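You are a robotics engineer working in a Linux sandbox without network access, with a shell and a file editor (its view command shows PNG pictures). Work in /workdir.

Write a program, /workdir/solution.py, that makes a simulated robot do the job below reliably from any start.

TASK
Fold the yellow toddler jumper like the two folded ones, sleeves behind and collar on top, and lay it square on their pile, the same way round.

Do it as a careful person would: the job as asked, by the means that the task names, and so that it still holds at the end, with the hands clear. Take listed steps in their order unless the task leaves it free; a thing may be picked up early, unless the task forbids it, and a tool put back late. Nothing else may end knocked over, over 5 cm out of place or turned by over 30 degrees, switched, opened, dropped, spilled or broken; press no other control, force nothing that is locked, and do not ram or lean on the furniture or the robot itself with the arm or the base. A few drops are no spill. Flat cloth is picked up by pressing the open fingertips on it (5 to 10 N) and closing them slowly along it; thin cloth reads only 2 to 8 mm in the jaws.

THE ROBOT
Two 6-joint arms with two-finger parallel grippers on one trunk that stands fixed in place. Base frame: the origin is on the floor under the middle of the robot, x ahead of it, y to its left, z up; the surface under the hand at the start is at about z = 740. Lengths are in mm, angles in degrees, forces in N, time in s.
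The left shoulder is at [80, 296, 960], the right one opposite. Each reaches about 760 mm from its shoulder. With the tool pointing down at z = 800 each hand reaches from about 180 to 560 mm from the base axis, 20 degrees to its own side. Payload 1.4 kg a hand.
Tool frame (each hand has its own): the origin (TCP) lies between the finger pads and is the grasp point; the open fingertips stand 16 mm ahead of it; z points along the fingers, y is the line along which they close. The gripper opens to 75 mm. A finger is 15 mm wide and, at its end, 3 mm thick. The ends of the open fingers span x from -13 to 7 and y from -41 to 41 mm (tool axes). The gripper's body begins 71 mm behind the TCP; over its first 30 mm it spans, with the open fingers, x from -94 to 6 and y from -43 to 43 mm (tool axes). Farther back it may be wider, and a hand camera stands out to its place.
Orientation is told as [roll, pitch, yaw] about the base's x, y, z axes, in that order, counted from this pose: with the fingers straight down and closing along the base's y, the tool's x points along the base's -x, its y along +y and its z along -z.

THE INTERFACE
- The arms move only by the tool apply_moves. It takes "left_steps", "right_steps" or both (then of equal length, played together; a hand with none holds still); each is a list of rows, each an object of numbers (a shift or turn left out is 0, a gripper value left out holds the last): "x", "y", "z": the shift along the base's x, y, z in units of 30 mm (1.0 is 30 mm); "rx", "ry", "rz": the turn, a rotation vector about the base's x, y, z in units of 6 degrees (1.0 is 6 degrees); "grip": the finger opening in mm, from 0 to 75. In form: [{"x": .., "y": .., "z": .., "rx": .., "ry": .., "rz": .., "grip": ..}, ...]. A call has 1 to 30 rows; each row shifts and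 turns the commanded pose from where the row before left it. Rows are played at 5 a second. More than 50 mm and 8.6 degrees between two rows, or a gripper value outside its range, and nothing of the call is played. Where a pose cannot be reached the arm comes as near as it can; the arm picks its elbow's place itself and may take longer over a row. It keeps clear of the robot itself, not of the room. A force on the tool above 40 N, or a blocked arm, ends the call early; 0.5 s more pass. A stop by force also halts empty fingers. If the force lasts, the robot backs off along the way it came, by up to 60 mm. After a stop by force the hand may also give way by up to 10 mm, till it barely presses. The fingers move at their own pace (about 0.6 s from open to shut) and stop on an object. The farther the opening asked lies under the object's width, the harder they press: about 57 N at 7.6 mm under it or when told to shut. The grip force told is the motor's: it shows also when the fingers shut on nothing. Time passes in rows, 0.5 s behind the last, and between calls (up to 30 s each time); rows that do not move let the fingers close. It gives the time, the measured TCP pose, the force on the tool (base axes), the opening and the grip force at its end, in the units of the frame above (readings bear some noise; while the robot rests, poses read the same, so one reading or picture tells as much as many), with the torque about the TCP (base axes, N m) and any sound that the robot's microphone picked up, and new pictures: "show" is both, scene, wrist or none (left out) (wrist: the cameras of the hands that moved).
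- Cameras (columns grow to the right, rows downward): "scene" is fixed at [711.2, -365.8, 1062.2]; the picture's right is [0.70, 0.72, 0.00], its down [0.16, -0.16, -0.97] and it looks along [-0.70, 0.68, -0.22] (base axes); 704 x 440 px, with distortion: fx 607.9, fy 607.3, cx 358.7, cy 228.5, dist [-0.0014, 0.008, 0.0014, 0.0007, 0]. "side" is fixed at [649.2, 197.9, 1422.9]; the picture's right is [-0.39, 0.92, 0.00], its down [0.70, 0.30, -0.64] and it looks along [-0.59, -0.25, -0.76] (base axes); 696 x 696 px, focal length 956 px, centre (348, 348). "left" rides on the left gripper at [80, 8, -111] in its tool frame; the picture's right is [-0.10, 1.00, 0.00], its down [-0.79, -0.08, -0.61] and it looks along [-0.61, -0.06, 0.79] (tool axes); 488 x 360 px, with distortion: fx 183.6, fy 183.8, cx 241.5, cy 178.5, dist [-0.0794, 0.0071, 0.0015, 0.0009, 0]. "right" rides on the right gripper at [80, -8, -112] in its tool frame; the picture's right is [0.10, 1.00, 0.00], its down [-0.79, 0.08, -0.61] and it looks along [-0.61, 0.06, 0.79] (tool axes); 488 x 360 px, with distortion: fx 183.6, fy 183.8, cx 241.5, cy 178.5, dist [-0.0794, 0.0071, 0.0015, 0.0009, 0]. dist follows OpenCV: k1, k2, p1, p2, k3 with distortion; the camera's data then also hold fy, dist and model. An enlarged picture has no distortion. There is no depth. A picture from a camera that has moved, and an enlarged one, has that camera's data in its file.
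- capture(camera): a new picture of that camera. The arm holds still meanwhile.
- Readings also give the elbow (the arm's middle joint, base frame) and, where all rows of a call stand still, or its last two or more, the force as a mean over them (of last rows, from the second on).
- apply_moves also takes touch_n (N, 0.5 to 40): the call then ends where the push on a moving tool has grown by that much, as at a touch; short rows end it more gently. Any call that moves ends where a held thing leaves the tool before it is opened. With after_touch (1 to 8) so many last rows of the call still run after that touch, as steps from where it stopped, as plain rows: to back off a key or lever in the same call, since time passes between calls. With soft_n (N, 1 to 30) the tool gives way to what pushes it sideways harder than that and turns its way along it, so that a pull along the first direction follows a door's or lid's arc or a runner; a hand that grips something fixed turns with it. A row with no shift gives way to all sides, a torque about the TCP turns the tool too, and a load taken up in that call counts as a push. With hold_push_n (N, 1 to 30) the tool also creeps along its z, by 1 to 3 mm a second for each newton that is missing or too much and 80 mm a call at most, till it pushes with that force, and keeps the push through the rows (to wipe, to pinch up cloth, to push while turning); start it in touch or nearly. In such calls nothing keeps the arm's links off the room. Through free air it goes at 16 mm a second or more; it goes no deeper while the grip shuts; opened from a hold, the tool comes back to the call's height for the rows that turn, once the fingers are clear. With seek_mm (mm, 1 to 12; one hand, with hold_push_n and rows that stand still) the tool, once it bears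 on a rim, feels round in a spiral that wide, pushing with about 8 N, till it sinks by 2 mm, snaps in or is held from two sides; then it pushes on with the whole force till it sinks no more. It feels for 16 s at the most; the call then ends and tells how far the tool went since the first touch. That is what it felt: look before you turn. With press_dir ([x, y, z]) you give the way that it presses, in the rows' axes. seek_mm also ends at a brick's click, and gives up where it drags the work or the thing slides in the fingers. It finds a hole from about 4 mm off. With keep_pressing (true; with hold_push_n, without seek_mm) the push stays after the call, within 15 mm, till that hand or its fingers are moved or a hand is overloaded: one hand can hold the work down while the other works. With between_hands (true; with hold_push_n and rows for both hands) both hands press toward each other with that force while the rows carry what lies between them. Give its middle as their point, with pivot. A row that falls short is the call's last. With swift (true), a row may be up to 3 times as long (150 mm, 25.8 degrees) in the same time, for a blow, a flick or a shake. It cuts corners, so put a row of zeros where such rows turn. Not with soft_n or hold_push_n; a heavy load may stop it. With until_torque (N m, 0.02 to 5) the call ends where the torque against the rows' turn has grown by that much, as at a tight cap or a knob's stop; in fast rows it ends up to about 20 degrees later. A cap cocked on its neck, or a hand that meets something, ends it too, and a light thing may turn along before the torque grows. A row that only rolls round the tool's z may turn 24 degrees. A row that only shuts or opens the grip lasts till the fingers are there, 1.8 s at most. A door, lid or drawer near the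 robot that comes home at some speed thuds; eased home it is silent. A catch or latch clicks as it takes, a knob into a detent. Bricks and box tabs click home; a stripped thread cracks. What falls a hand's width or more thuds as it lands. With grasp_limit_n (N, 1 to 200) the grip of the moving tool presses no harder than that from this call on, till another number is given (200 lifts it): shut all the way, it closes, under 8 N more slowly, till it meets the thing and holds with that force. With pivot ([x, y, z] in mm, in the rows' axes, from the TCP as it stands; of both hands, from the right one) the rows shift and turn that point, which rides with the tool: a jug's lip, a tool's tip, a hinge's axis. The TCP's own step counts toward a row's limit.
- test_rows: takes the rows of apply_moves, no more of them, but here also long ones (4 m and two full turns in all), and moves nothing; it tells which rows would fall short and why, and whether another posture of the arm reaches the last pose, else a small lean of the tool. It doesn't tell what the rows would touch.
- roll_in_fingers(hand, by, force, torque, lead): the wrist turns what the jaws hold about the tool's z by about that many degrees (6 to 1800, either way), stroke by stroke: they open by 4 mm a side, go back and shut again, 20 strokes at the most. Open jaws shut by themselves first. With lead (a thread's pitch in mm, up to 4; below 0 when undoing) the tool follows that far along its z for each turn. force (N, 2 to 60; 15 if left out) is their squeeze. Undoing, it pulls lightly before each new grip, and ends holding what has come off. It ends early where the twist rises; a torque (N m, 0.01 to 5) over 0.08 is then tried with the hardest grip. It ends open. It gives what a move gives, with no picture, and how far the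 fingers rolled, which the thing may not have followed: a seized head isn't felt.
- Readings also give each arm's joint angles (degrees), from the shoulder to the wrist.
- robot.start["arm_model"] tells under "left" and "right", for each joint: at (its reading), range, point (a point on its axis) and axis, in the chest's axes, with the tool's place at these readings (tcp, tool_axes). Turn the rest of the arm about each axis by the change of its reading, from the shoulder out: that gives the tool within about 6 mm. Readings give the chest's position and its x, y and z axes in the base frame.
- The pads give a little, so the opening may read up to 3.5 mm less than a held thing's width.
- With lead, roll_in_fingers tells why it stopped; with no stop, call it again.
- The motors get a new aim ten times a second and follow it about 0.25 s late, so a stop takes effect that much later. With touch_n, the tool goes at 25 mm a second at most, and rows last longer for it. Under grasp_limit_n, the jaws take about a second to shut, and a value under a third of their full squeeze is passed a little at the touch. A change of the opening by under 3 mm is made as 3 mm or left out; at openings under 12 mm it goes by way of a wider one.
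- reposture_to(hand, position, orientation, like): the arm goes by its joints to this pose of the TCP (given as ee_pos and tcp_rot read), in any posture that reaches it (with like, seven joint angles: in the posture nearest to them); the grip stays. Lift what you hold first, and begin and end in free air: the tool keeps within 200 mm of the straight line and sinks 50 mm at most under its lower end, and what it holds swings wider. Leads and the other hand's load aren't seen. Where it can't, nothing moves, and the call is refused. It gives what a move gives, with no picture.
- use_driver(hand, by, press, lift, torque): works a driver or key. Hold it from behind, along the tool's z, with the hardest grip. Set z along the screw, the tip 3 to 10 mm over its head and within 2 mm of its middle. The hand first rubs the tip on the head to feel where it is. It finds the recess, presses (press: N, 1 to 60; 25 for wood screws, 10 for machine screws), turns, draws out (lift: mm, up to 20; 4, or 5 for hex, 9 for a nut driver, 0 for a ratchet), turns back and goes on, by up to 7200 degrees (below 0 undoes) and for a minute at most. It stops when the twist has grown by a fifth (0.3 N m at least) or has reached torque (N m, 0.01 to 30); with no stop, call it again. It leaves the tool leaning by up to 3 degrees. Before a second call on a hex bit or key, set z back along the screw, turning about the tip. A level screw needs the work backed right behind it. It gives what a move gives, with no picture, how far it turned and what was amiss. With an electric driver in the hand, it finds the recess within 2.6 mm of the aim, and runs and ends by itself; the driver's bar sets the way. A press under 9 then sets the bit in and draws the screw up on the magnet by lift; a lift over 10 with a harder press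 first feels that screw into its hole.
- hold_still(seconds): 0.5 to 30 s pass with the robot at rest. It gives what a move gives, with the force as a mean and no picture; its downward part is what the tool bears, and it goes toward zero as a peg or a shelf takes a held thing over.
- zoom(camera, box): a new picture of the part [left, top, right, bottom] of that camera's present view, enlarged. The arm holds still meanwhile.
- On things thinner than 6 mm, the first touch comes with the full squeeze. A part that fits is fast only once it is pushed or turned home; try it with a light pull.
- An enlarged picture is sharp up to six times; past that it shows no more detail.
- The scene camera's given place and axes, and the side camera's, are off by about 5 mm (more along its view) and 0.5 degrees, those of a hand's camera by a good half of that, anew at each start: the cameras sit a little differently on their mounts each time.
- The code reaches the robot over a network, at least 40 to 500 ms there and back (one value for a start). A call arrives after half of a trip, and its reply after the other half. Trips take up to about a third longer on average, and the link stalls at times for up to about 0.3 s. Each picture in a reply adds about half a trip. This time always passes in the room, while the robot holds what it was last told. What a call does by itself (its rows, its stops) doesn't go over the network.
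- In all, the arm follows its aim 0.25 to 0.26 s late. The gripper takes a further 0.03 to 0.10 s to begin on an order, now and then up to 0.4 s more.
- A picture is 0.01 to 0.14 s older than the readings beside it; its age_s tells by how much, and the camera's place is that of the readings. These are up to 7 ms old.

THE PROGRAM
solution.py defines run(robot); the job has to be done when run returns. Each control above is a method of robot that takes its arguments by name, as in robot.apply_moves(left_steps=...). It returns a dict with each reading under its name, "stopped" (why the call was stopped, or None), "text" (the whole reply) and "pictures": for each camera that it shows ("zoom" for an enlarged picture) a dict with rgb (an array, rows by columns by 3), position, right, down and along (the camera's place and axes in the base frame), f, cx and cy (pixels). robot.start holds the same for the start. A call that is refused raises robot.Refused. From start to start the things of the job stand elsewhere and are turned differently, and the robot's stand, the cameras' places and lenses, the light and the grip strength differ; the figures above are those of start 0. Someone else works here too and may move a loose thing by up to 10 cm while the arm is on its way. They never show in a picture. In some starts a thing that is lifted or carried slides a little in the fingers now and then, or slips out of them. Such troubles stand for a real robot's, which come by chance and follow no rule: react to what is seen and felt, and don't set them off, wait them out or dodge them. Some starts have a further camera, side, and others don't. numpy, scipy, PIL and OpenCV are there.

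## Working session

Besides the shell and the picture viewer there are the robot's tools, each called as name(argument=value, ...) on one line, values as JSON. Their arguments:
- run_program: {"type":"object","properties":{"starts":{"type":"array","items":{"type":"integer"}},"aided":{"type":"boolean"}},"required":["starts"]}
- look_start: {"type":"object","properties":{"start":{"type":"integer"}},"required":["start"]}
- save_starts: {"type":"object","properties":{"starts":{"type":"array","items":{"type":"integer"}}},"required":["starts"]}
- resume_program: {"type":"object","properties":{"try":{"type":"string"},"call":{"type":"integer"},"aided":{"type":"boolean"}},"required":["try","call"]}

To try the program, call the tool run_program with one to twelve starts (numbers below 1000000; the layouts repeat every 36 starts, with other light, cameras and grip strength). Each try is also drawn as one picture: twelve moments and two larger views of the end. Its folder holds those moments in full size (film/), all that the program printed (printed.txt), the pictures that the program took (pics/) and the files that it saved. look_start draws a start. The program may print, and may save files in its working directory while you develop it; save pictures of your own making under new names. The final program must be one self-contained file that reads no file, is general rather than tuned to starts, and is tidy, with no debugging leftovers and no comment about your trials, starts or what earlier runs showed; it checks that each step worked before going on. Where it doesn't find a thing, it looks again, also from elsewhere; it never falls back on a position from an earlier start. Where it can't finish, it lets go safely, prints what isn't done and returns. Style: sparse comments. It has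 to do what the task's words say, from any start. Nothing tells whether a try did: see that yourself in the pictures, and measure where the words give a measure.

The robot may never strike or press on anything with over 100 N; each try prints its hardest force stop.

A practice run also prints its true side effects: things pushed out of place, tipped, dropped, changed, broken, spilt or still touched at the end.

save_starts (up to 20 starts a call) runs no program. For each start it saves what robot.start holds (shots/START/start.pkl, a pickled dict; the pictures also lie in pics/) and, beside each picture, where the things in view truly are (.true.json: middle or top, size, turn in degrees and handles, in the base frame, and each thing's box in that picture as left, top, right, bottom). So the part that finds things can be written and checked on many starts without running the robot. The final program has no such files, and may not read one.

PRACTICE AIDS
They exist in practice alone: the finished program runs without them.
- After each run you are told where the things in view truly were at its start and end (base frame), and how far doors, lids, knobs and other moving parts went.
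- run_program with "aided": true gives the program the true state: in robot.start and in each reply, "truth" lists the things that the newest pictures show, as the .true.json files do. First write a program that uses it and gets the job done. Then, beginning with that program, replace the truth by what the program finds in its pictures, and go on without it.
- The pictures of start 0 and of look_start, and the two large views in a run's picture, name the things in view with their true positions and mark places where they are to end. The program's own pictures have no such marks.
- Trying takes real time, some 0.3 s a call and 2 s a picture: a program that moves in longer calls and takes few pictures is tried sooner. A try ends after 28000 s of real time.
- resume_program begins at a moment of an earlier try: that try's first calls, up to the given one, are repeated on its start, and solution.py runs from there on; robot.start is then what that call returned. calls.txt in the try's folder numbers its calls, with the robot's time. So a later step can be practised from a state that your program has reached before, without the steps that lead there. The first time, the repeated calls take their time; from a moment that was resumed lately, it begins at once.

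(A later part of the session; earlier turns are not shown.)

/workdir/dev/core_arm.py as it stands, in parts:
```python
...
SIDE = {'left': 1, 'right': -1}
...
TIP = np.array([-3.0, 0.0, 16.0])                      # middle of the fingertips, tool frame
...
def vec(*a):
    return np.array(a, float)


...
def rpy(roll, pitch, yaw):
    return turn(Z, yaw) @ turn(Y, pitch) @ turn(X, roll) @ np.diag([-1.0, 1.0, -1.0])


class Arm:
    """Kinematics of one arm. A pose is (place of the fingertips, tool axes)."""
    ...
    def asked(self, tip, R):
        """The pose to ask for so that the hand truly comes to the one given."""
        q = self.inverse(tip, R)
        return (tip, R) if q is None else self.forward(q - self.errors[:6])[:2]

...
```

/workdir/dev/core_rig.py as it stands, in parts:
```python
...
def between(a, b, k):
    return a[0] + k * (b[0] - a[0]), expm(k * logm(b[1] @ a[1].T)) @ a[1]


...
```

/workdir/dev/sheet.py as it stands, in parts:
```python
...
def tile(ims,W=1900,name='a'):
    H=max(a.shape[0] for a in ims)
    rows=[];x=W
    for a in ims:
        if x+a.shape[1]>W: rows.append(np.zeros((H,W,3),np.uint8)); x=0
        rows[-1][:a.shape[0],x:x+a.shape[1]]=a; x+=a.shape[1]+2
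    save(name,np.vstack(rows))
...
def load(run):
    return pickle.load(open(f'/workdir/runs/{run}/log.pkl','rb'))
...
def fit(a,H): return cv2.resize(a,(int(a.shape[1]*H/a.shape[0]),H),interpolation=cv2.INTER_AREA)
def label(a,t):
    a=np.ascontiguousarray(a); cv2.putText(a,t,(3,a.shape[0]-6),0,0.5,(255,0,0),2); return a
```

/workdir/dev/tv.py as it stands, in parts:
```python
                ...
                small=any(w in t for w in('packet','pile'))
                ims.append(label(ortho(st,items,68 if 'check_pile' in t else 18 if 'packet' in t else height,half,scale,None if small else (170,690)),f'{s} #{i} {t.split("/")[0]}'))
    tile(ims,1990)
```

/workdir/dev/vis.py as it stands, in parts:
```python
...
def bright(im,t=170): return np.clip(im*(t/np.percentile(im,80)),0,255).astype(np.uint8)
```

View /workdir/v/a.png

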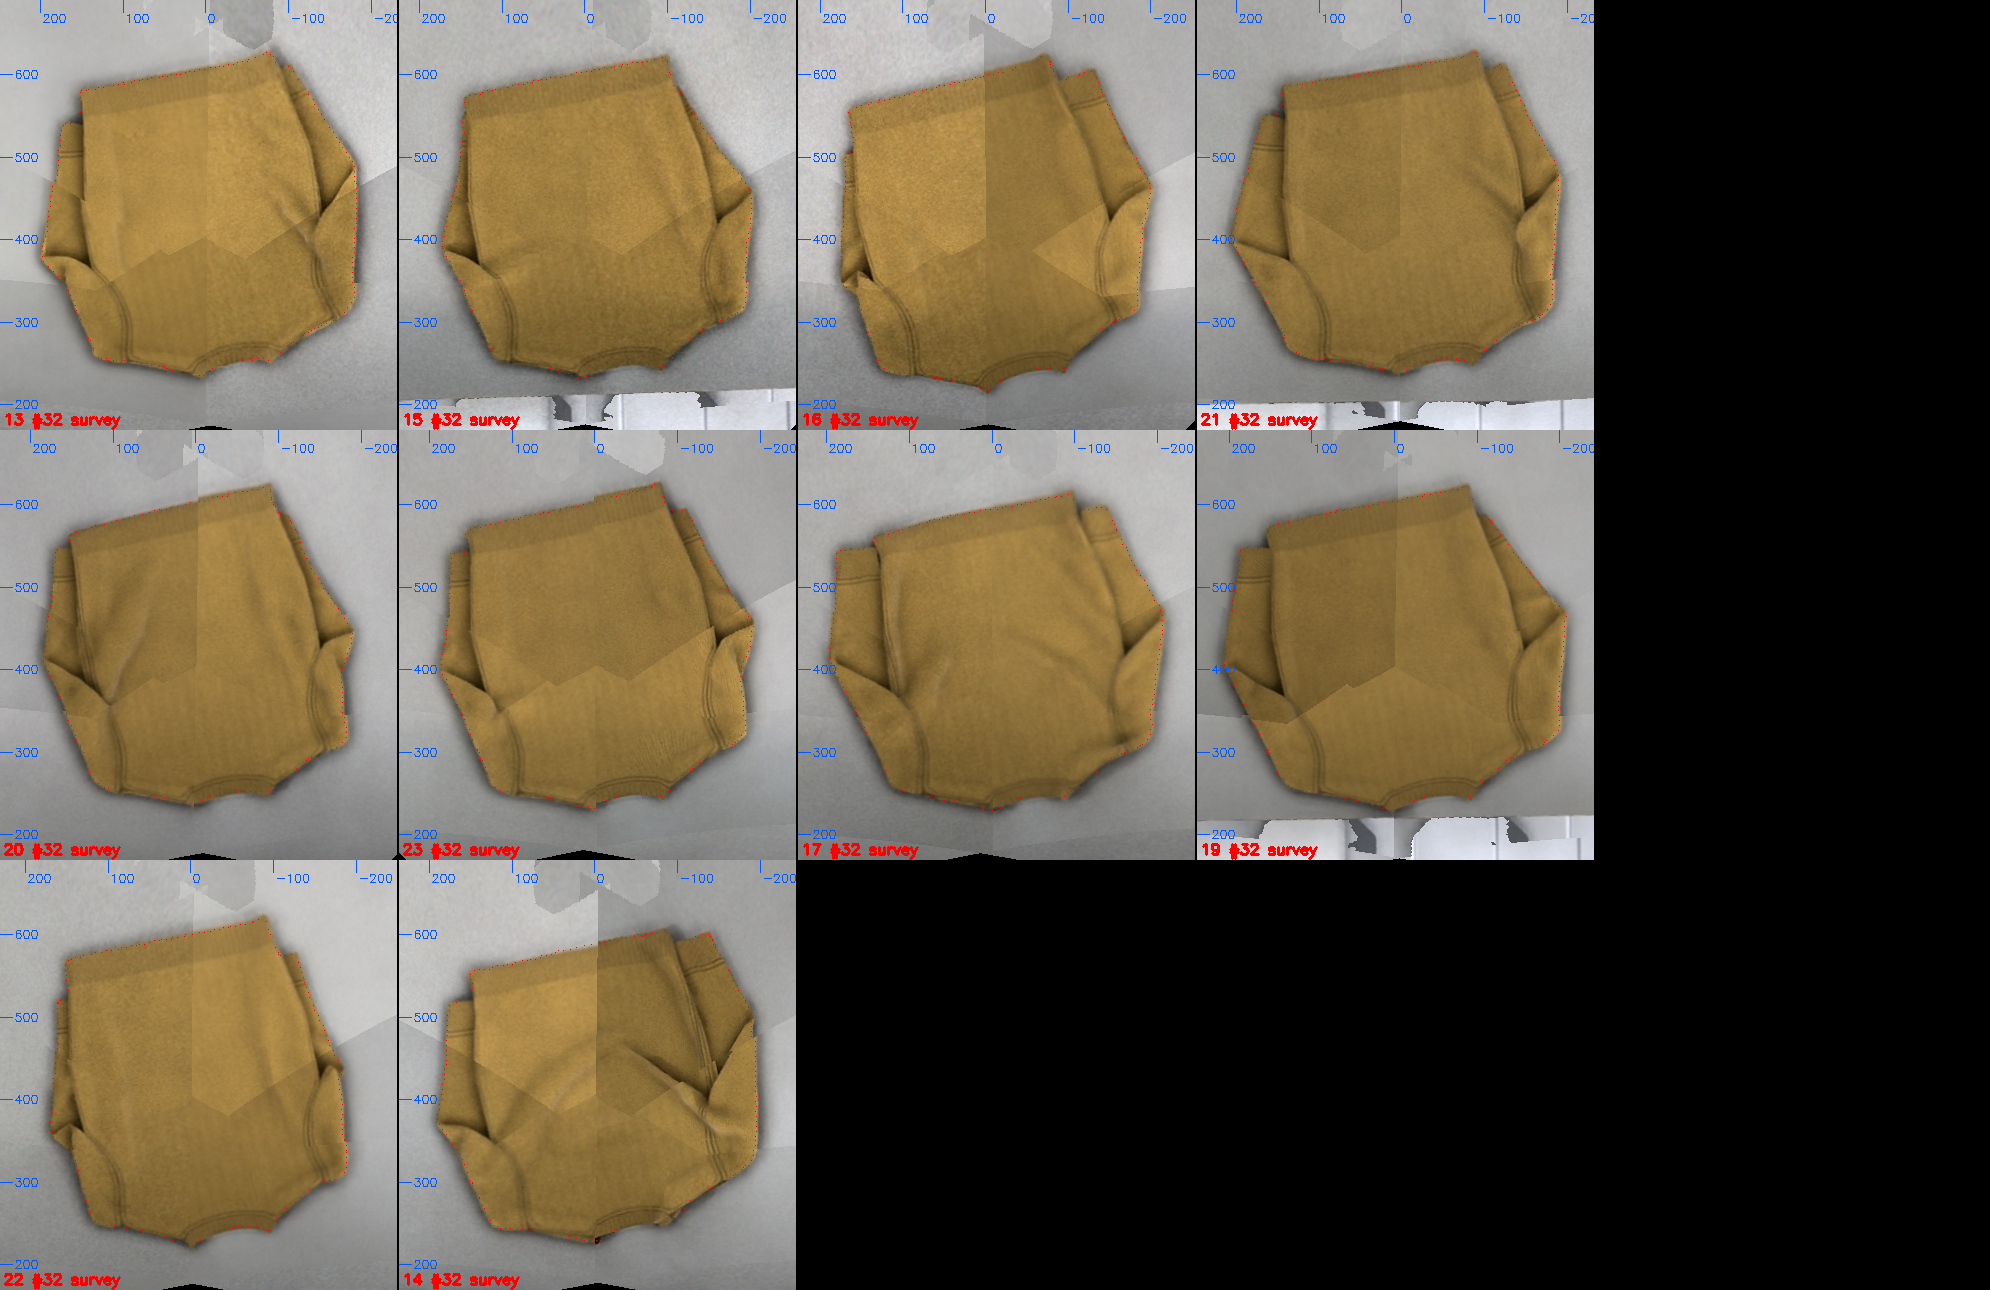

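```bash
cd /workdir/dev && grep -A22 "NOTE turn in left" ../runs/025_start17/log.txt | head -40 | cut -c1-200; ls ../runs/025_start17/pics | head -80 | tr '\n' ' '; cat sheet.py
```

```text
NOTE turn in left [178. 193. 173.   2.]
#35 sides_in/turn_in/take/unmoved/look apply_moves t=83.6 real 425 
    l 6 tip [373.2 172.  810.6] [-0.5, 0.0, 10.5] err [-4.6  0.9 -0.7] F [1.5, -0.7, -0.2] w 32.0 0.2
    r 6 tip [ 328.6 -284.7  908.9] [-1.3, -0.1, 6.7] err [-1.7  1.3 -0.4] F [0.7, 0.5, 0.3] w 32.0 0.1
NOTE moved? 41 [ 8.5 10.6 12.9]
#36 sides_in/turn_in/take/pinch apply_moves t=84.7 real 427 
    l 1 tip [374.3 170.5 771.9] [-0.7, -0.6, 10.6] err [-3.5 -0.7  0.5] F [-0.3, -0.2, 0.6] w 32.0 0.1
#37 sides_in/turn_in/take/pinch apply_moves t=86.6 real 436 
    l 6 tip [377.  171.5 742.4] [-0.7, -0.5, 10.7] err [ 3.1 -3.4 11.3] F [-0.4, 0.4, 6.4] w 32.0 0.1
#38 sides_in/turn_in/take/pinch apply_moves t=89.2 real 458 
    l 9 tip [378.1 166.8 742.7] [-1.8, -0.3, 10.7] err [ 4.4 -9.  11.6] F [-0.1, -1.1, 5.2] w 4.0 12.1
#39 sides_in/turn_in/take/pinch apply_moves t=90.7 real 474 
    l 4 tip [375.3 169.7 757.7] [-1.1, 0.0, 10.7] err [-2.6 -1.5 -1.8] F [1.7, 1.6, -0.4] w 3.6 11.9
NOTE pinch 0 [3.6]
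#40 sides_in/turn_in apply_moves t=92.3 real 487 
    l 4 tip [386.2 116.9 787.3] [0.3, -0.1, 10.6] err [-2.6  1.8  1.3] F [-2.0, 0.4, -0.4] w 3.6 11.4
#41 sides_in/turn_in apply_moves t=93.7 real 500 
    l 3 tip [394.5  75.2 792.9] [1.3, -0.1, 10.9] err [-1.9  1.   0.3] F [-2.3, 0.3, -0.4] w 3.6 11.8
#42 sides_in/turn_in apply_moves t=95.0 real 513 
    l 3 tip [403.   32.6 786.9] [2.6, -0.1, 10.7] err [-1.1 -0.7  0.7] F [-2.5, 1.9, 0.3] w 3.6 11.4
#43 sides_in/turn_in apply_moves t=96.5 real 530 
    l 4 tip [411.8  -5.9 757.6] [4.1, 0.0, 10.6] err [-0.1  1.4  0.7] F [-1.6, 1.4, -0.2] w 3.6 11.3
#44 sides_in/turn_in apply_moves t=97.9 real 548 
--
NOTE turn in left [250. 145. 250.  38.]
#60 sides_in/turn_in/take/unmoved/look apply_moves t=126.4 real 706 
    l 6 tip [457.8 139.3 809.3] [-0.5, -0.4, 10.4] err [-1.1  0.1 -2.3] F [2.3, 0.4, -0.6] w 32.0 0.0
    r 6 tip [ 332.1 -283.3  910. ] [-1.5, -0.2, 6.7] err [1.8 2.8 0.7] F [1.1, 0.5, 0.5] w 32.0 0.0
NOTE moved? 60 [ 3.8  7.1 11.5]
#61 sides_in/turn_in/take/pinch apply_moves t=127.5 real 707 
    l 1 tip [460.3 139.1 772.6] [-0.9, -0.5, 10.6] err [ 1.4 -0.1  0.9] F [1.6, -0.6, 0.5] w 32.0 0.0
#62 sides_in/turn_in/take/pinch apply_moves t=129.4 real 718 
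    l 6 tip [459.7 138.8 741.4] [-0.7, -0.6, 10.7] err [ 6.5 -4.8 15.7] F [0.5, -0.7, 6.4] w 32.0 0.1
#63 sides_in/turn_in/take/pinch apply_moves t=132.0 real 739 
    l 9 tip [460.9 137.6 741.5] [-1.4, -0.5, 11.0] err [ 7.8 -7.  15.8] F [1.5, -0.4, 5.8] w 4.0 10.1
#64 sides_in/turn_in/take/pinch apply_moves t=133.5 real 752 
    l 4 tip [456.4 139.  755.4] [-1.1, 0.2, 11.0] err [-2.5 -0.2 -4.4] F [1.6, 0.7, -0.6] w 4.0 9.7
NOTE pinch 0 [4.0]
#65 sides_in/turn_in apply_moves t=136.4 real 774 
    l 11 tip [479.6  46.2 757.7] [4.1, -2.7, 10.8] err [-0.2  1.4  0.7] F [-1.5, 0.6, 0.0] w 4.0 9.1
000_left.json 000_left.png 000_right.json 000_right.png 000_scene.json 000_scene.png 000_side.json 000_side.png 001_left.json 001_left.png 001_right.json 001_right.png 002_left.json 002_left.png 002_right.json 002_right.png 003_left.json 003_left.png 003_right.json 003_right.png 005_left.json 005_left.png 005_right.json 005_right.png 006_left.json 006_left.png 006_right.json 006_right.png 007_left.json 007_left.png 007_right.json 007_right.png 009_left.json 009_left.png 009_right.json 009_right.png 010_left.json 010_left.png 010_right.json 010_right.png 011_left.json 011_left.png 011_right.json 011_right.png 013_left.json 013_left.png 013_right.json 013_right.png 024_left.json 024_left.png 024_right.json 024_right.png 025_left.json 025_left.png 025_right.json 025_right.png 027_left.json 027_left.png 027_right.json 027_right.png 028_left.json 028_left.png 028_right.json 028_right.png 043_left.json 043_left.png 043_right.json 043_right.png 045_left.json 045_left.png 045_right.json 045_right.png 046_left.json 046_left.png 046_right.json 046_right.png 047_left.json 047_left.png 047_right.json 047_right.png import sys, pickle, numpy as np, cv2
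from vis import *
def sheet(run, cams=('scene','side','left','right','zoom'), sel=None, H=300, W=1900, name='a', tags=None):
    st,log=pickle.load(open(f'/workdir/runs/{run}/log.pkl','rb'))
    ims=[]
    for i,(tag,r,c) in enumerate(log,1):
        if sel and not sel(i): continue
        if tags and not any(t in tag for t in tags): continue
        for cam in cams:
            if cam in r.get('pictures',{}):
                a=bright(r['pictures'][cam]['rgb'],150)
                a=cv2.resize(a,(int(a.shape[1]*H/a.shape[0]),H),interpolation=cv2.INTER_AREA)
                cv2.putText(a,f'{i} {tag} {cam}',(3,14),0,0.5,(255,0,0),2); ims.append(a)
    tile(ims,W,name)
def tile(ims,W=1900,name='a'):
    H=max(a.shape[0] for a in ims)
    rows=[];x=W
    for a in ims:
        if x+a.shape[1]>W: rows.append(np.zeros((H,W,3),np.uint8)); x=0
        rows[-1][:a.shape[0],x:x+a.shape[1]]=a; x+=a.shape[1]+2
    save(name,np.vstack(rows))
if __name__=='__main__':
    import glob,os
    run=os.path.basename(sorted(glob.glob(f'/workdir/runs/{sys.argv[1]}*'))[-1])
    cams=sys.argv[2].split(',') if len(sys.argv)>2 else ('scene','side','left','right','zoom')
    H=int(sys.argv[3]) if len(sys.argv)>3 else 290
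    lo,hi=(int(sys.argv[4]),int(sys.argv[5])) if len(sys.argv)>5 else (0,9999)
    sheet(run,cams,H=H,sel=lambda i:lo<=i<=hi)
def load(run):
    return pickle.load(open(f'/workdir/runs/{run}/log.pkl','rb'))
def pics(run,tag,cam):
    return [r['pictures'][cam] for t,r,c in load(run)[1] if t==tag and cam in r.get('pictures',{})]
def fit(a,H): return cv2.resize(a,(int(a.shape[1]*H/a.shape[0]),H),interpolation=cv2.INTER_AREA)
def label(a,t):
    a=np.ascontiguousarray(a); cv2.putText(a,t,(3,a.shape[0]-6),0,0.5,(255,0,0),2); return a
```

```bash
cd /workdir/dev && for s in 13 15 16 17 19 20 21 22 23; do echo "== $s"; awk '/NOTE strip/{f=1} /NOTE pile/{f=0} f' ../runs/025_start$s/log.txt | grep -A2 "take/pinch" | grep "tip" | sed -n '3,8p' | cut -c1-150; grep -A20 "NOTE strip" ../runs/025_start$s/log.txt | grep "NOTE pinch 0"| head -1; done 2>&1 | head -90
```

```text
== 13
    l 6 tip [256.8  34.3 753.3] [3.3, -35.5, -80.8] err [ 19.1 -27.2  21.3] F [-1.7, 1.6, 13.4] w 35.9 0.0
    r 6 tip [282.4 -99.3 748.3] [1.5, -33.3, 94.5] err [17.1 15.3 13.9] F [0.5, -0.6, 9.9] w 35.9 0.0
    l 9 tip [264.1  33.8 754.2] [4.7, -36.0, -81.2] err [ 25.5 -27.9  22.2] F [0.4, 0.7, 10.1] w 0.0 43.4
    r 9 tip [287.5 -96.6 748.4] [0.0, -33.7, 95.5] err [23.1 18.2 14. ] F [0.3, 0.6, 9.2] w 4.4 14.5
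    l 4 tip [257.4  39.  764.7] [3.4, -35.0, -80.5] err [ 2.4  2.  -2.6] F [-0.7, 0.6, -0.7] w 0.0 43.5
    r 4 tip [280.3 -98.7 762.3] [2.1, -33.9, 94.3] err [ 1.9 -0.1 -2. ] F [0.4, 0.8, -0.4] w 4.1 12.7
NOTE pinch 0 [0.0, 4.1]
== 15
    l 6 tip [243.5  21.9 751.1] [1.5, -34.3, -81.8] err [ 18.  -26.8  21.3] F [-2.2, 1.3, 12.0] w 36.0 0.1
    r 6 tip [ 257.  -122.1  743.1] [4.8, -31.5, 91.6] err [11.5 12.8 10.2] F [-2.0, -0.4, 7.6] w 36.0 0.1
    l 9 tip [250.3  21.4 751.9] [2.8, -35.0, -81.8] err [ 24.  -27.4  22.2] F [0.0, 1.5, 9.5] w 3.0 12.6
    r 9 tip [ 262.2 -120.6  743.2] [3.5, -31.7, 92.1] err [17.8 14.4 10.3] F [1.5, -0.2, 5.5] w 1.8 28.9
    l 4 tip [244.1  24.2 764.5] [1.3, -34.3, -81.3] err [ 2.2  1.1 -0.9] F [-0.2, 0.3, -1.1] w 2.7 11.4
    r 4 tip [ 257.2 -120.   759.9] [4.6, -32.1, 91.8] err [-1.8 -0.8 -1.1] F [0.0, -0.4, -0.4] w 1.8 28.6
NOTE pinch 0 [2.7, 1.8]
== 16
    l 6 tip [240.3  24.9 751.2] [-0.3, -35.3, -73.4] err [ 17.4 -24.1  19.3] F [-1.5, 0.2, 9.9] w 36.0 0.0
    r 6 tip [ 278.7 -100.4  751.5] [-4.3, -34.3, 104.6] err [11.8 16.2 14.2] F [-2.2, -1.5, 12.9] w 36.0 0.2
    l 9 tip [245.2  25.5 752.1] [0.8, -35.1, -73.4] err [ 21.5 -23.8  20.2] F [-0.2, 1.1, 8.9] w 1.0 2.9
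    r 9 tip [286.5 -97.4 752.4] [-6.4, -34.7, 105.8] err [20.6 19.4 15.1] F [0.4, 0.4, 8.4] w 3.5 10.7
    l 4 tip [239.8  26.4 765.7] [-0.5, -34.7, -73.1] err [-0.   3.3 -2.5] F [-0.5, 0.5, -0.4] w 0.3 0.0
    r 4 tip [278.3 -99.6 765.9] [-3.8, -35.0, 104.4] err [ 0.3  2.1 -0.8] F [-0.4, 0.9, -1.2] w 3.1 9.1
NOTE pinch 0 [0.3, 3.1]
== 17
    l 6 tip [249.2  32.6 748.7] [2.0, -33.8, -79.4] err [ 17.8 -26.2  19.1] F [-1.2, 0.2, 6.5] w 36.0 0.0
    r 6 tip [ 276.3 -108.4  746.4] [0.7, -31.3, 95.6] err [15.2 14.4 14. ] F [-0.4, -1.6, 11.0] w 36.0 0.1
    l 9 tip [251.3  33.1 748.4] [2.0, -33.9, -79.0] err [ 18.9 -25.9  18.9] F [0.2, 0.3, 7.9] w 1.0 57.6
    r 9 tip [ 283.2 -105.1  747. ] [-0.9, -31.7, 96.6] err [23.  17.9 14.5] F [0.7, -1.3, 8.9] w 4.6 10.2
    l 4 tip [247.8  34.3 762.8] [0.9, -33.7, -78.8] err [-1.1  0.8 -2.1] F [0.7, -0.1, -1.1] w 1.0 57.2
    r 4 tip [ 274.7 -107.   761.7] [1.1, -31.8, 95.6] err [ 1.1 -0.2  0.1] F [0.5, 0.3, -0.4] w 4.6 9.8
NOTE pinch 0 [1.0, 4.6]
== 19
    l 6 tip [236.8  39.  743.6] [0.5, -31.2, -79.1] err [ 17.5 -23.9  18.2] F [-0.8, 1.0, 8.2] w 35.8 0.0
    r 6 tip [ 260.3 -120.2  740.3] [2.5, -29.3, 98.2] err [12.8 14.7 10.6] F [-1.4, -0.7, 10.7] w 35.8 0.1
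    l 9 tip [242.9  38.1 743.9] [2.0, -31.6, -79.5] err [ 22.7 -24.9  18.5] F [1.1, 1.1, 8.1] w 0.0 40.4
    r 9 tip [ 266.5 -117.1  740.3] [0.7, -29.7, 99.2] err [19.9 17.9 10.5] F [0.4, -0.3, 7.4] w 1.9 53.0
    l 4 tip [236.5  39.8 758.2] [0.2, -31.0, -79.0] err [ 0.1  3.2 -1.4] F [0.1, 0.4, -1.3] w 0.0 40.7
    r 4 tip [ 261.2 -116.7  756.3] [2.3, -30.0, 98.5] err [ 0.8  2.  -1.3] F [-0.1, 0.9, -0.2] w 1.9 53.5
NOTE pinch 0 [0.0, 1.9]
== 20
    l 6 tip [250.6  32.  749. ] [-0.9, -34.0, -74.9] err [ 16.4 -23.5  18. ] F [-0.6, 0.8, 7.7] w 36.0 0.1
    r 6 tip [ 280.4 -105.2  749.2] [-0.4, -34.0, 98.6] err [10.8 12.8 12.3] F [-1.1, -1.8, 6.9] w 36.0 0.2
    l 9 tip [256.3  32.9 749.4] [0.3, -34.5, -75.3] err [ 21.2 -22.9  18.4] F [-0.3, -1.0, 7.4] w 3.2 7.2
    r 9 tip [ 285.4 -103.1  749.8] [-1.5, -34.1, 99.4] err [16.9 15.1 12.9] F [1.6, -1.3, 7.9] w 2.8 14.4
    l 4 tip [252.4  31.1 765.4] [-0.9, -34.6, -74.9] err [ 0.1  0.6 -1.3] F [-0.1, 0.5, -0.8] w 2.8 5.9
    r 4 tip [ 281.8 -102.1  766.2] [-0.6, -34.7, 98.9] err [ 0.4  0.9 -0.4] F [-0.2, -0.4, -1.3] w 2.4 13.3
NOTE pinch 0 [2.8, 2.4]
== 21
    l 6 tip [257.3  36.  751.6] [2.1, -34.8, -79.5] err [ 18.3 -23.8  20.9] F [-1.9, 1.6, 10.9] w 35.9 0.1
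    r 6 tip [286.5 -99.8 745.7] [2.1, -32.7, 95.3] err [16.5 14.8 13.8] F [-1.3, -1.3, 11.8] w 35.9 0.1
    l 9 tip [264.3  34.9 752.3] [3.7, -35.1, -80.0] err [ 24.4 -25.   21.6] F [-1.5, 1.4, 10.0] w 1.4 3.5
    r 9 tip [292.2 -96.3 746. ] [0.7, -33.1, 96.2] err [23.2 18.4 14.1] F [-0.4, -0.5, 9.7] w 2.8 10.3
    l 4 tip [256.2  38.2 764.1] [1.9, -34.4, -79.3] err [-0.4  3.  -2.2] F [1.0, -0.4, 0.2] w 0.7 0.1
    r 4 tip [284.  -97.7 759.8] [2.9, -33.5, 95.2] err [ 0.8  1.  -2.3] F [-0.3, 0.7, -0.3] w 2.3 7.8
NOTE pinch 0 [0.7, 2.3]
== 22
    l 6 tip [244.3  22.9 752.4] [1.5, -34.1, -73.1] err [ 18.2 -24.7  21.6] F [-1.3, 1.3, 10.5] w 35.9 0.0
    r 6 tip [ 279.8 -114.1  746.3] [-1.0, -32.0, 103.9] err [12.9 13.5 12.8] F [-1.3, -1.8, 10.4] w 35.9 0.0
    l 9 tip [250.3  22.6 753. ] [2.8, -34.6, -73.3] err [ 23.2 -25.2  22.2] F [-0.1, 0.9, 7.3] w 0.0 8.1
    r 9 tip [ 286.2 -110.8  746.7] [-3.0, -32.4, 104.9] err [20.2 17.1 13.2] F [0.9, 0.5, 8.6] w 3.1 8.8
    l 4 tip [242.1  24.4 765.1] [1.2, -33.6, -72.9] err [-0.7  3.5 -2.1] F [-1.0, 0.5, -0.7] w 0.0 8.0
    r 4 tip [ 279.2 -112.6  762.1] [-1.0, -32.8, 103.9] err [ 0.9  0.3 -0.3] F [0.1, 0.9, -0.6] w 2.6 7.6
NOTE pinch 0 [0.0, 2.6]
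== 23
    l 6 tip [248.2  51.4 740. ] [-2.0, -30.4, -69.5] err [ 19.7 -22.3  15.4] F [-0.4, -0.9, 6.7] w 35.9 0.0
    r 6 tip [282.8 -98.  750.3] [-2.9, -31.5, 100.4] err [13.4 14.7 13.7] F [-0.6, -0.1, 8.6] w 35.9 0.0
    l 9 tip [250.   52.3 739.2] [-1.6, -30.4, -69.4] err [ 20.6 -21.6  14.6] F [0.0, 0.9, 8.4] w 2.5 6.0
    r 9 tip [287.7 -93.8 751.3] [-4.2, -31.7, 101.3] err [19.2 19.1 14.6] F [1.0, 0.2, 7.4] w 3.6 14.1
    l 4 tip [247.7  48.4 757.6] [-2.2, -31.0, -69.4] err [ 0.3  0.1 -0.9] F [1.1, 0.6, -0.7] w 1.9 57.3
    r 4 tip [280.4 -96.2 765. ] [-2.5, -32.0, 100.5] err [ 0.   0.7 -1.2] F [0.6, 1.2, -1.7] w 3.4 13.8
NOTE pinch 0 [1.9, 3.4]
```

```bash
cd /workdir/dev && python3 - <<'E'
from sheet import *
ims=[]
for s in (13,16,19,21,22,15,20,23):
    st,log=load(f'025_start{s}')
    i,r=[(i,r) for i,(t,r,c) in enumerate(log,1) if t=='fold_in_half/take/unmoved/look'][0]
    for h in ('left','right'):
        ims.append(label(fit(bright(r['pictures'][h]['rgb'],150)[::-1,::-1],360),f'{s} #{i} {h}'))
tile(ims,1990)
E
```

```text
(no output)
```

View /workdir/v/a.png

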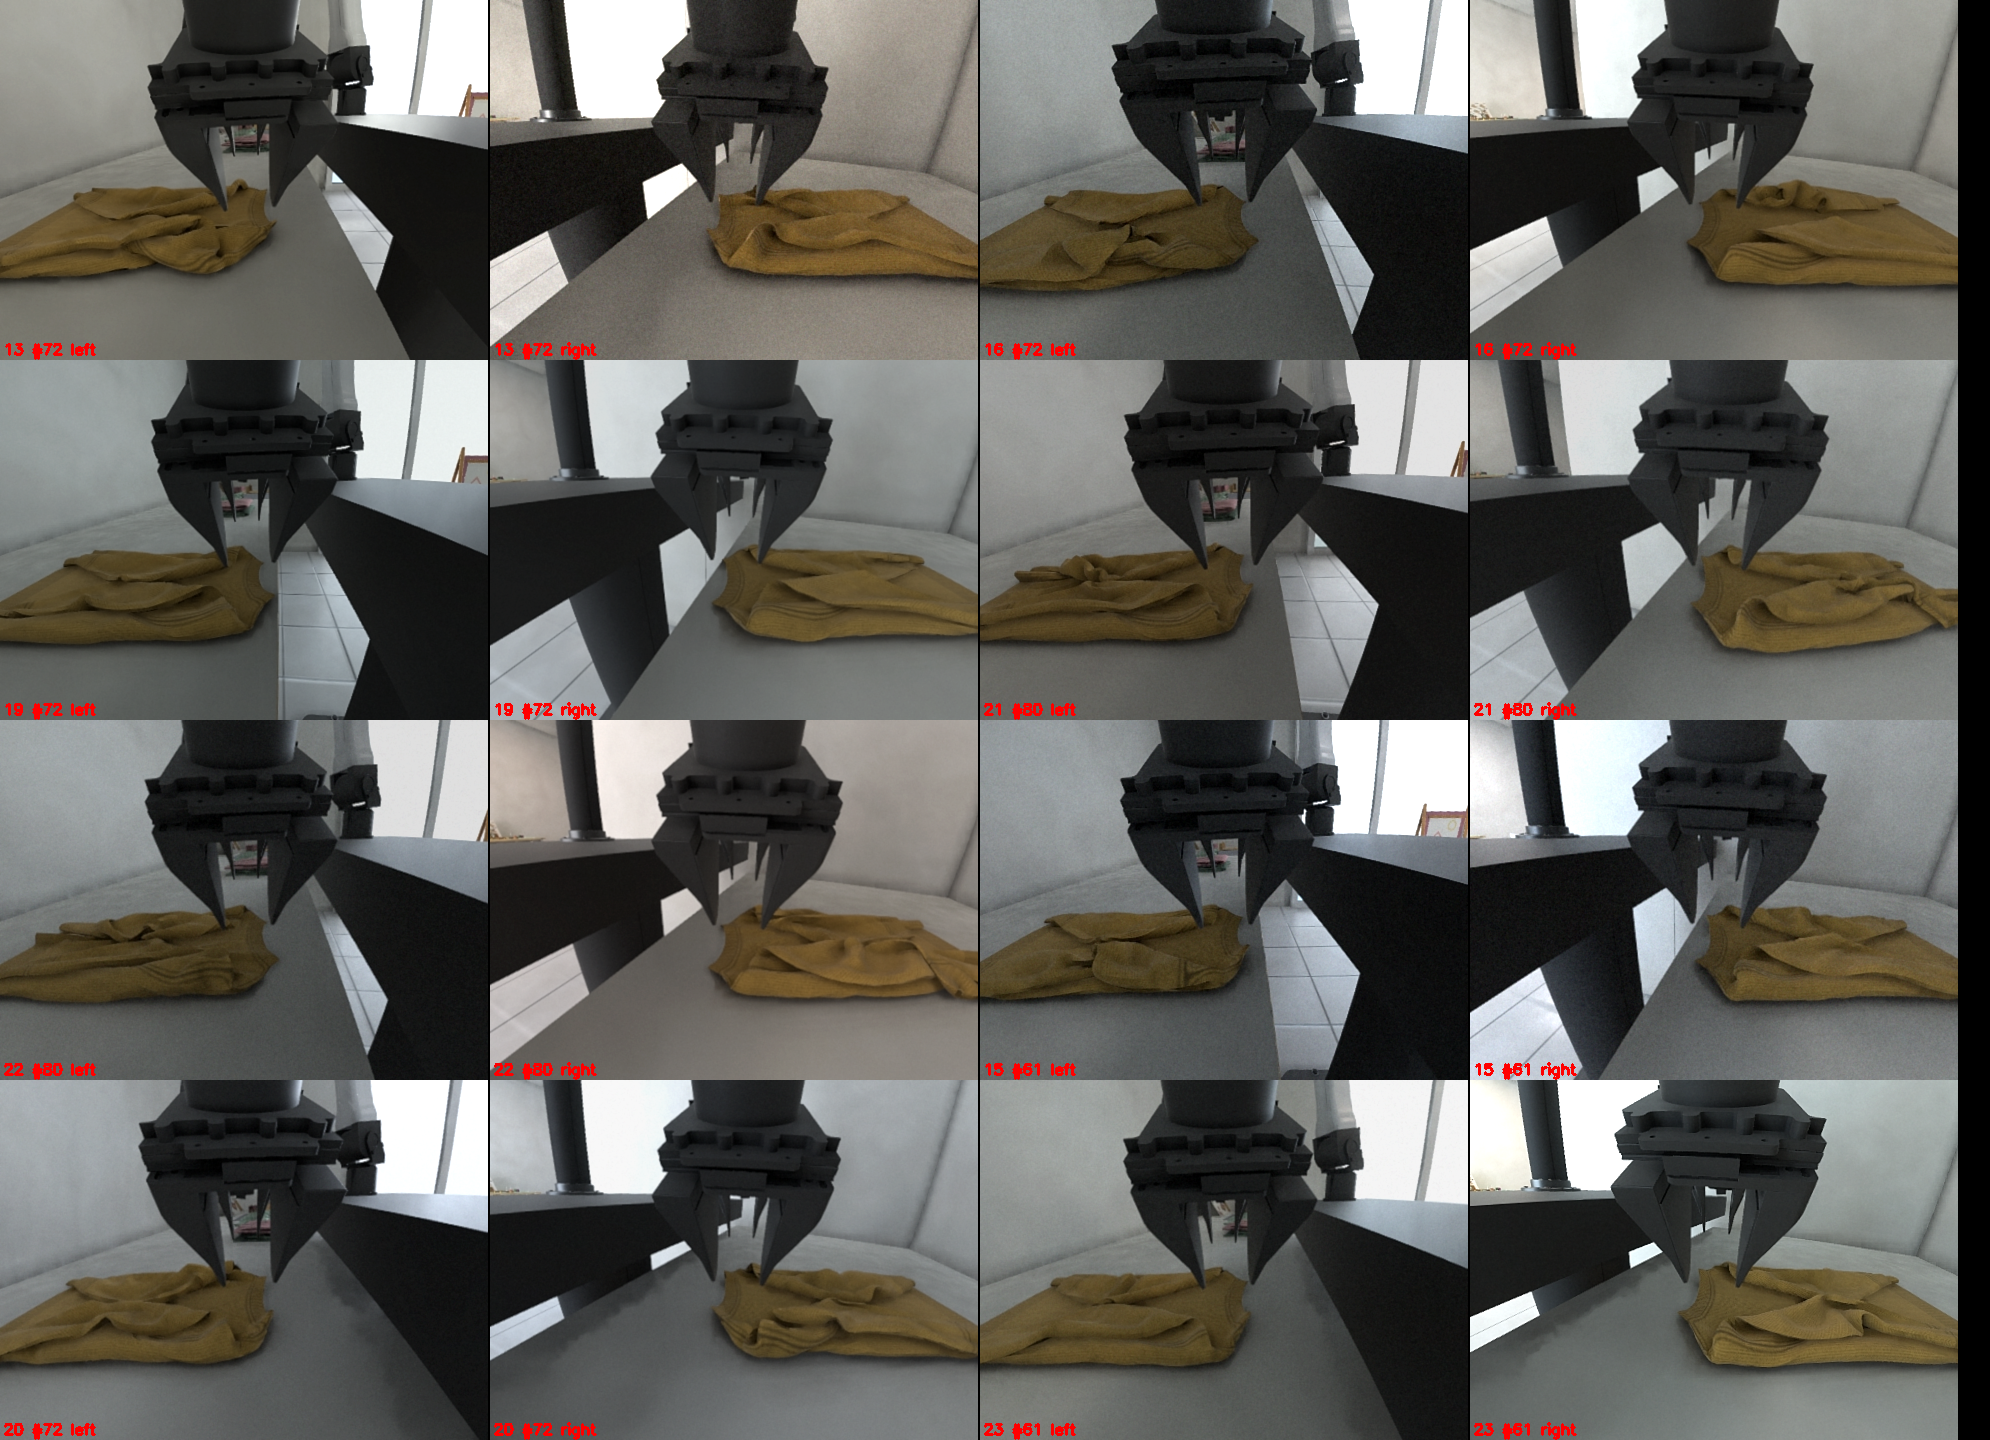

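```bash
cd /workdir/dev && cat > t19.py <<'E'
import sys
from sheet import load
exec(open('core_arm.py').read()+open('core_eye.py').read()+open('core_rig.py').read())
n=sys.argv[1]
for s in sys.argv[2].split(','):
    st,log=load(f'{n}_start{s}')
    arms={h:Arm(st['arm_model'][h],np.array(st['chest position'])) for h in SIDE}
    out=[];k=0;prev=None
    for i,(t,r,e) in enumerate(log,1):
        k=k+1 if t==prev else 0; prev=t
        if t.endswith('pinch') and k==1:
            o=[]
            for h in SIDE:
                arms[h].errors=e[h]
                R=rpy(*r[h+'_tcp_rot']); read=(np.array(r[h+'_ee_pos'])+R@TIP,R)
                p,R=between(arms[h].asked(*read),read,2)
                if p[2]<775:
                    low=min((R@vec(x,0,0))[2] for x in (-6,8))
                    o.append('%s %.0f(%.0f,%.0fN,w%.1f)'%(h[0],p[2]+low-740,np.degrees(np.arcsin(R[2,1])),r[h+'_ft_force'][2],log[i+1][1][h+'_grip_width']))
            out.append(t[:6]+' '+' '.join(o))
    print(s,' | '.join(out))
E
python3 t19.py 025 13,15,16,17,19,20,21,22,23
```

```text
13 sleeve l 1(-0,5N,w3.6) r 1(0,7N,w3.6) | turn_o l 2(-0,6N,w2.2) r 0(0,5N,w2.0) | sides_ l 1(-1,7N,w3.0) | sides_ r 2(0,7N,w3.5) | sides_ l 4(-0,9N,w3.2) | fold_i l 4(0,13N,w0.0) r 3(-1,10N,w4.1) | fold_i l 5(0,15N,w0.0) r 2(-0,9N,w4.1) | fold_i l 5(0,17N,w0.0) r 2(-0,13N,w4.1) | fold_i l 6(0,10N,w0.0) r 3(-0,12N,w4.2) | fold_i l 6(1,16N,w0.0) r 2(-0,13N,w4.3) | fold_i l 4(0,17N,w3.4) r 2(-0,11N,w4.8)
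15 sleeve l 2(0,6N,w2.7) r 0(0,6N,w2.7) | turn_o l 3(-1,5N,w2.1) r 1(0,6N,w2.4) | sides_ l 2(-0,7N,w3.6) | sides_ r 1(0,7N,w3.3) | fold_i l 4(1,12N,w2.7) r 0(0,8N,w1.8)
16 sleeve l 1(-0,5N,w3.5) r 1(0,6N,w3.8) | turn_o l -1(-0,6N,w2.1) r 1(0,6N,w2.1) | sides_ l 2(-0,8N,w1.4) | sides_ r 1(0,7N,w3.1) | sides_ l 1(-0,6N,w1.0) | fold_i l 2(0,10N,w0.3) r 3(-0,13N,w3.1) | fold_i l 2(0,9N,w2.1) r 3(-0,12N,w3.1)
17 sleeve l 1(-0,5N,w3.6) r 1(0,8N,w4.0) | turn_o l 1(-0,10N,w2.3) r 1(0,6N,w4.6) | sides_ l 2(-0,6N,w3.6) | sides_ r 2(0,5N,w3.3) | sides_ l 1(-0,6N,w4.0) | sides_ r 3(0,8N,w4.0) | fold_i l 3(1,6N,w1.0) r 4(-0,11N,w4.6)
19 sleeve l 1(0,8N,w3.5) r -0(0,7N,w3.8) | turn_o l 2(-0,6N,w2.2) r 1(0,6N,w1.9) | sides_ l 3(0,6N,w3.5) | sides_ r 2(0,7N,w2.6) | sides_ l 2(0,8N,w3.5) | fold_i l 3(0,8N,w0.0) r 0(-0,11N,w1.9) | fold_i l 2(0,12N,w3.8) r 1(-0,11N,w3.8)
20 sleeve l 1(-0,5N,w3.6) r 1(-0,4N,w3.6) | turn_o l -1(-1,6N,w2.4) r 0(0,4N,w2.0) | sides_ l 1(-0,5N,w4.0) | sides_ r -0(-0,5N,w3.2) | sides_ r 3(-0,6N,w2.4) | fold_i l 1(0,8N,w2.8) r 1(-0,7N,w2.4)
21 sleeve l 1(-0,6N,w3.9) r 2(0,7N,w3.5) | turn_o l 2(-0,6N,w2.5) r 3(0,7N,w2.1) | sides_ l 3(-0,7N,w3.7) | sides_ r 4(0,7N,w4.1) | sides_ l 3(-0,5N,w4.6) | sides_ r 6(0,7N,w3.5) | fold_i l 4(0,11N,w0.7) r 3(-0,12N,w2.3) | fold_i l 4(0,11N,w2.5) r 3(-0,11N,w2.5)
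22 sleeve l 1(0,6N,w3.4) r 1(0,6N,w3.4) | turn_o l -0(-1,6N,w2.6) r 1(0,6N,w2.6) | sides_ l 0(-0,6N,w2.6) | sides_ r 3(0,5N,w3.4) | sides_ l 3(-0,7N,w3.6) | sides_ r 3(0,7N,w2.6) | fold_i l 4(0,10N,w0.0) r 3(-0,10N,w2.6) | fold_i l 4(0,10N,w1.8) r 3(-0,10N,w3.9)
23 sleeve l 1(-0,7N,w3.4) r -1(0,4N,w3.6) | turn_o l 0(-0,8N,w2.5) r -3(1,5N,w2.5) | sides_ l 2(0,7N,w3.6) | sides_ r -5(-1,4N,w3.6) | fold_i l -0(0,7N,w1.9) r 2(-0,9N,w3.4)
```

```bash
cd /workdir/dev && grep -n "^FLIP\|^SIDES\|^PRE" job_018.py job_017.py; for s in $(ls ../runs | grep ^018_ | sed 's/.*start//' | sort -n); do echo "== $s $(grep 'NOTE widths' ../runs/018_start$s/log.txt | head -2 | cut -c12- | tr '\n' ' ')"; done; sed -n '/def sides_in/,/def fold_in_half/p' job_018.py | head -60
```

```text
job_018.py:5:FLIP = dict(half=116, twist=0, far=710, end=285, tilt=0, inset=13)
job_018.py:6:SIDES = dict(s=178, shift=-5, roll=20, top=52, last=12, repairs=1, limit=13)
job_018.py:7:PRE = dict(on=True, angle=27, top=(35, 135))
job_017.py:5:FLIP = dict(half=116, twist=0, far=710, end=285, tilt=0, inset=13)
job_017.py:6:SIDES = dict(ops=(165,), shift=-5, roll=20, top=50, last=185, repairs=1, cuff=False)
job_017.py:7:PRE = dict(on=True, angle=27, top=(35, 135))
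== 12 
== 13  [[159, 177, 201, 207, 185, 175, 131], [150, 162, 182, 186, 162, 148, 128]]  [[93, 93, 87, 91, 105, 109, 111], [98, 90, 90, 90, 94, 102, 94]] 
== 14  [[162, 186, 208, 211, 192, 177, 131], [153, 169, 195, 194, 164, 146, 118]]  [[104, 100, 94, 96, 102, 104, 105], [91, 91, 101, 100, 105, 110, 110]] 
== 15  [[145, 163, 178, 185, 165, 146, 134], [162, 177, 199, 192, 166, 149, 129]]  [[97, 95, 92, 97, 105, 126, 96], [96, 93, 91, 94, 104, 105, 109]] 
== 16  [[151, 173, 193, 199, 171, 153, 119], [162, 172, 194, 186, 162, 152, 132]]  [[97, 95, 91, 91, 99, 105, 99], [94, 96, 98, 94, 94, 90, 90]] 
== 17  [[157, 174, 197, 197, 168, 151, 127], [162, 179, 200, 202, 175, 156, 128]]  [[95, 98, 95, 97, 94, 95, 93], [96, 93, 92, 94, 95, 104, 104]] 
== 18  [[160, 178, 195, 200, 175, 157, 126], [153, 171, 190, 181, 165, 152, 125]]  [[104, 98, 99, 104, 108, 107, 108], [103, 105, 96, 95, 93, 94, 93]] 
== 19  [[151, 169, 188, 186, 153, 133, 120], [162, 178, 199, 193, 168, 152, 131]]  [[97, 93, 92, 94, 93, 95, 98], [101, 92, 89, 89, 92, 94, 93]] 
== 20  [[150, 171, 189, 195, 167, 149, 119], [161, 170, 194, 188, 170, 158, 130]]  [[94, 91, 91, 91, 89, 97, 93], [101, 98, 102, 98, 96, 96, 98]] 
== 21  [[161, 176, 200, 202, 176, 159, 126], [155, 169, 180, 189, 173, 156, 143]]  [[101, 100, 96, 99, 100, 101, 102], [99, 93, 92, 93, 99, 108, 97]] 
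== 22  [[161, 182, 204, 208, 187, 171, 131], [150, 173, 189, 193, 174, 160, 120]]  [[105, 102, 100, 102, 103, 105, 107], [94, 91, 93, 91, 96, 102, 98]] 
== 23  [[147, 176, 184, 191, 185, 158, 137], [162, 177, 195, 196, 168, 149, 127]]  [[95, 90, 92, 95, 100, 110, 105], [88, 89, 91, 90, 103, 107, 106]] 
```

```bash
cd /workdir/dev && sed -i 's/None if small else (170,690)/None if small or len(sys.argv)>7 else (170,690)/' tv.py && python3 tv.py 025 17,22,14,19,16,21,13,15 survey:1 240 1.0 6 c; sed -n '/def pre/,/def turn_over/p;/def sleeves/,/def turn_over/p' job_018.py | head -30;  sed -n '/def turn_over/,/def [a-z]*_in/p' job_018.py | head -40
```

```text
    def turn_over(self, lie, y):
        """Lifts the jumper by its shoulders and lays it down toward the robot, on its face."""
        w, twist, far, end, tilt = (FLIP[k] for k in ('half', 'twist', 'far', 'end', 'tilt'))
        s = top_edge(w) + FLIP['inset']
        for attempt in range(4):
            spots = pair(lie, s, w, 1, -38, 65)
            spots = {h: (p, self.arms[h].leaned(p, R, -Y)) for h, (p, R) in spots.items()}
            self.look(raised(spots, 70), grip=36)
            if self.pinch(spots, force=6 + attempt):
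                break
            self.let_go(SIDE, 36, vec(0, 0, 30))
        else:
            raise Failed('the shoulders could not be picked up')
        x0, y0 = lie.at(s, 0)[:2]
        at = lambda x, k, height, yaw, pitch=-40, tilt=0: pair(Lie(0, y0 + k * (y - y0), 0), x, w, height, pitch, yaw, tilt)
        yaw = 65 + twist
        self.move(*[at(min(x0 + dx, far), 0, z, 65 + twist * min(1, z / 200)) for dx, z in ((25, 80), (90, 190), (130, 300), (130, 390))],
                  step=35, lean=-Y, show=True)
        self.move(at(far - 20, 1, 395, yaw), at(far, 1, 385, yaw), step=35, lean=-Y)
        self.move(at(far, 1, 360, yaw), at(far - 40, 1, 325, yaw), at(far - 130, 1, 270, yaw), at(end + 160, 1, 175, yaw),
                  at(end + 80, 1, 85, 75 + twist / 2, -33, tilt / 2), step=25, lean=-Y, show=True)
        self.move(at(end + 20, 1, 30, 88, -25, tilt), at(end, 1, 12, 88, -25, tilt), step=25, lean=-Y, show=True)
        self.move(at(end - 1, 1, 13, 88, -25, tilt), grip=30, lean=-Y)
        self.move(at(end - 15, 1, 13, 88, -25, tilt), at(end - 32, 1, 22, 88, -25, tilt / 2), at(end - 25, 1, 80, 88, -25, 0), step=15, lean=-Y, show=True)
        return Lie(end - s, y, 0)

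    def turn_in(self, lie, hand, s, edge, last):
```

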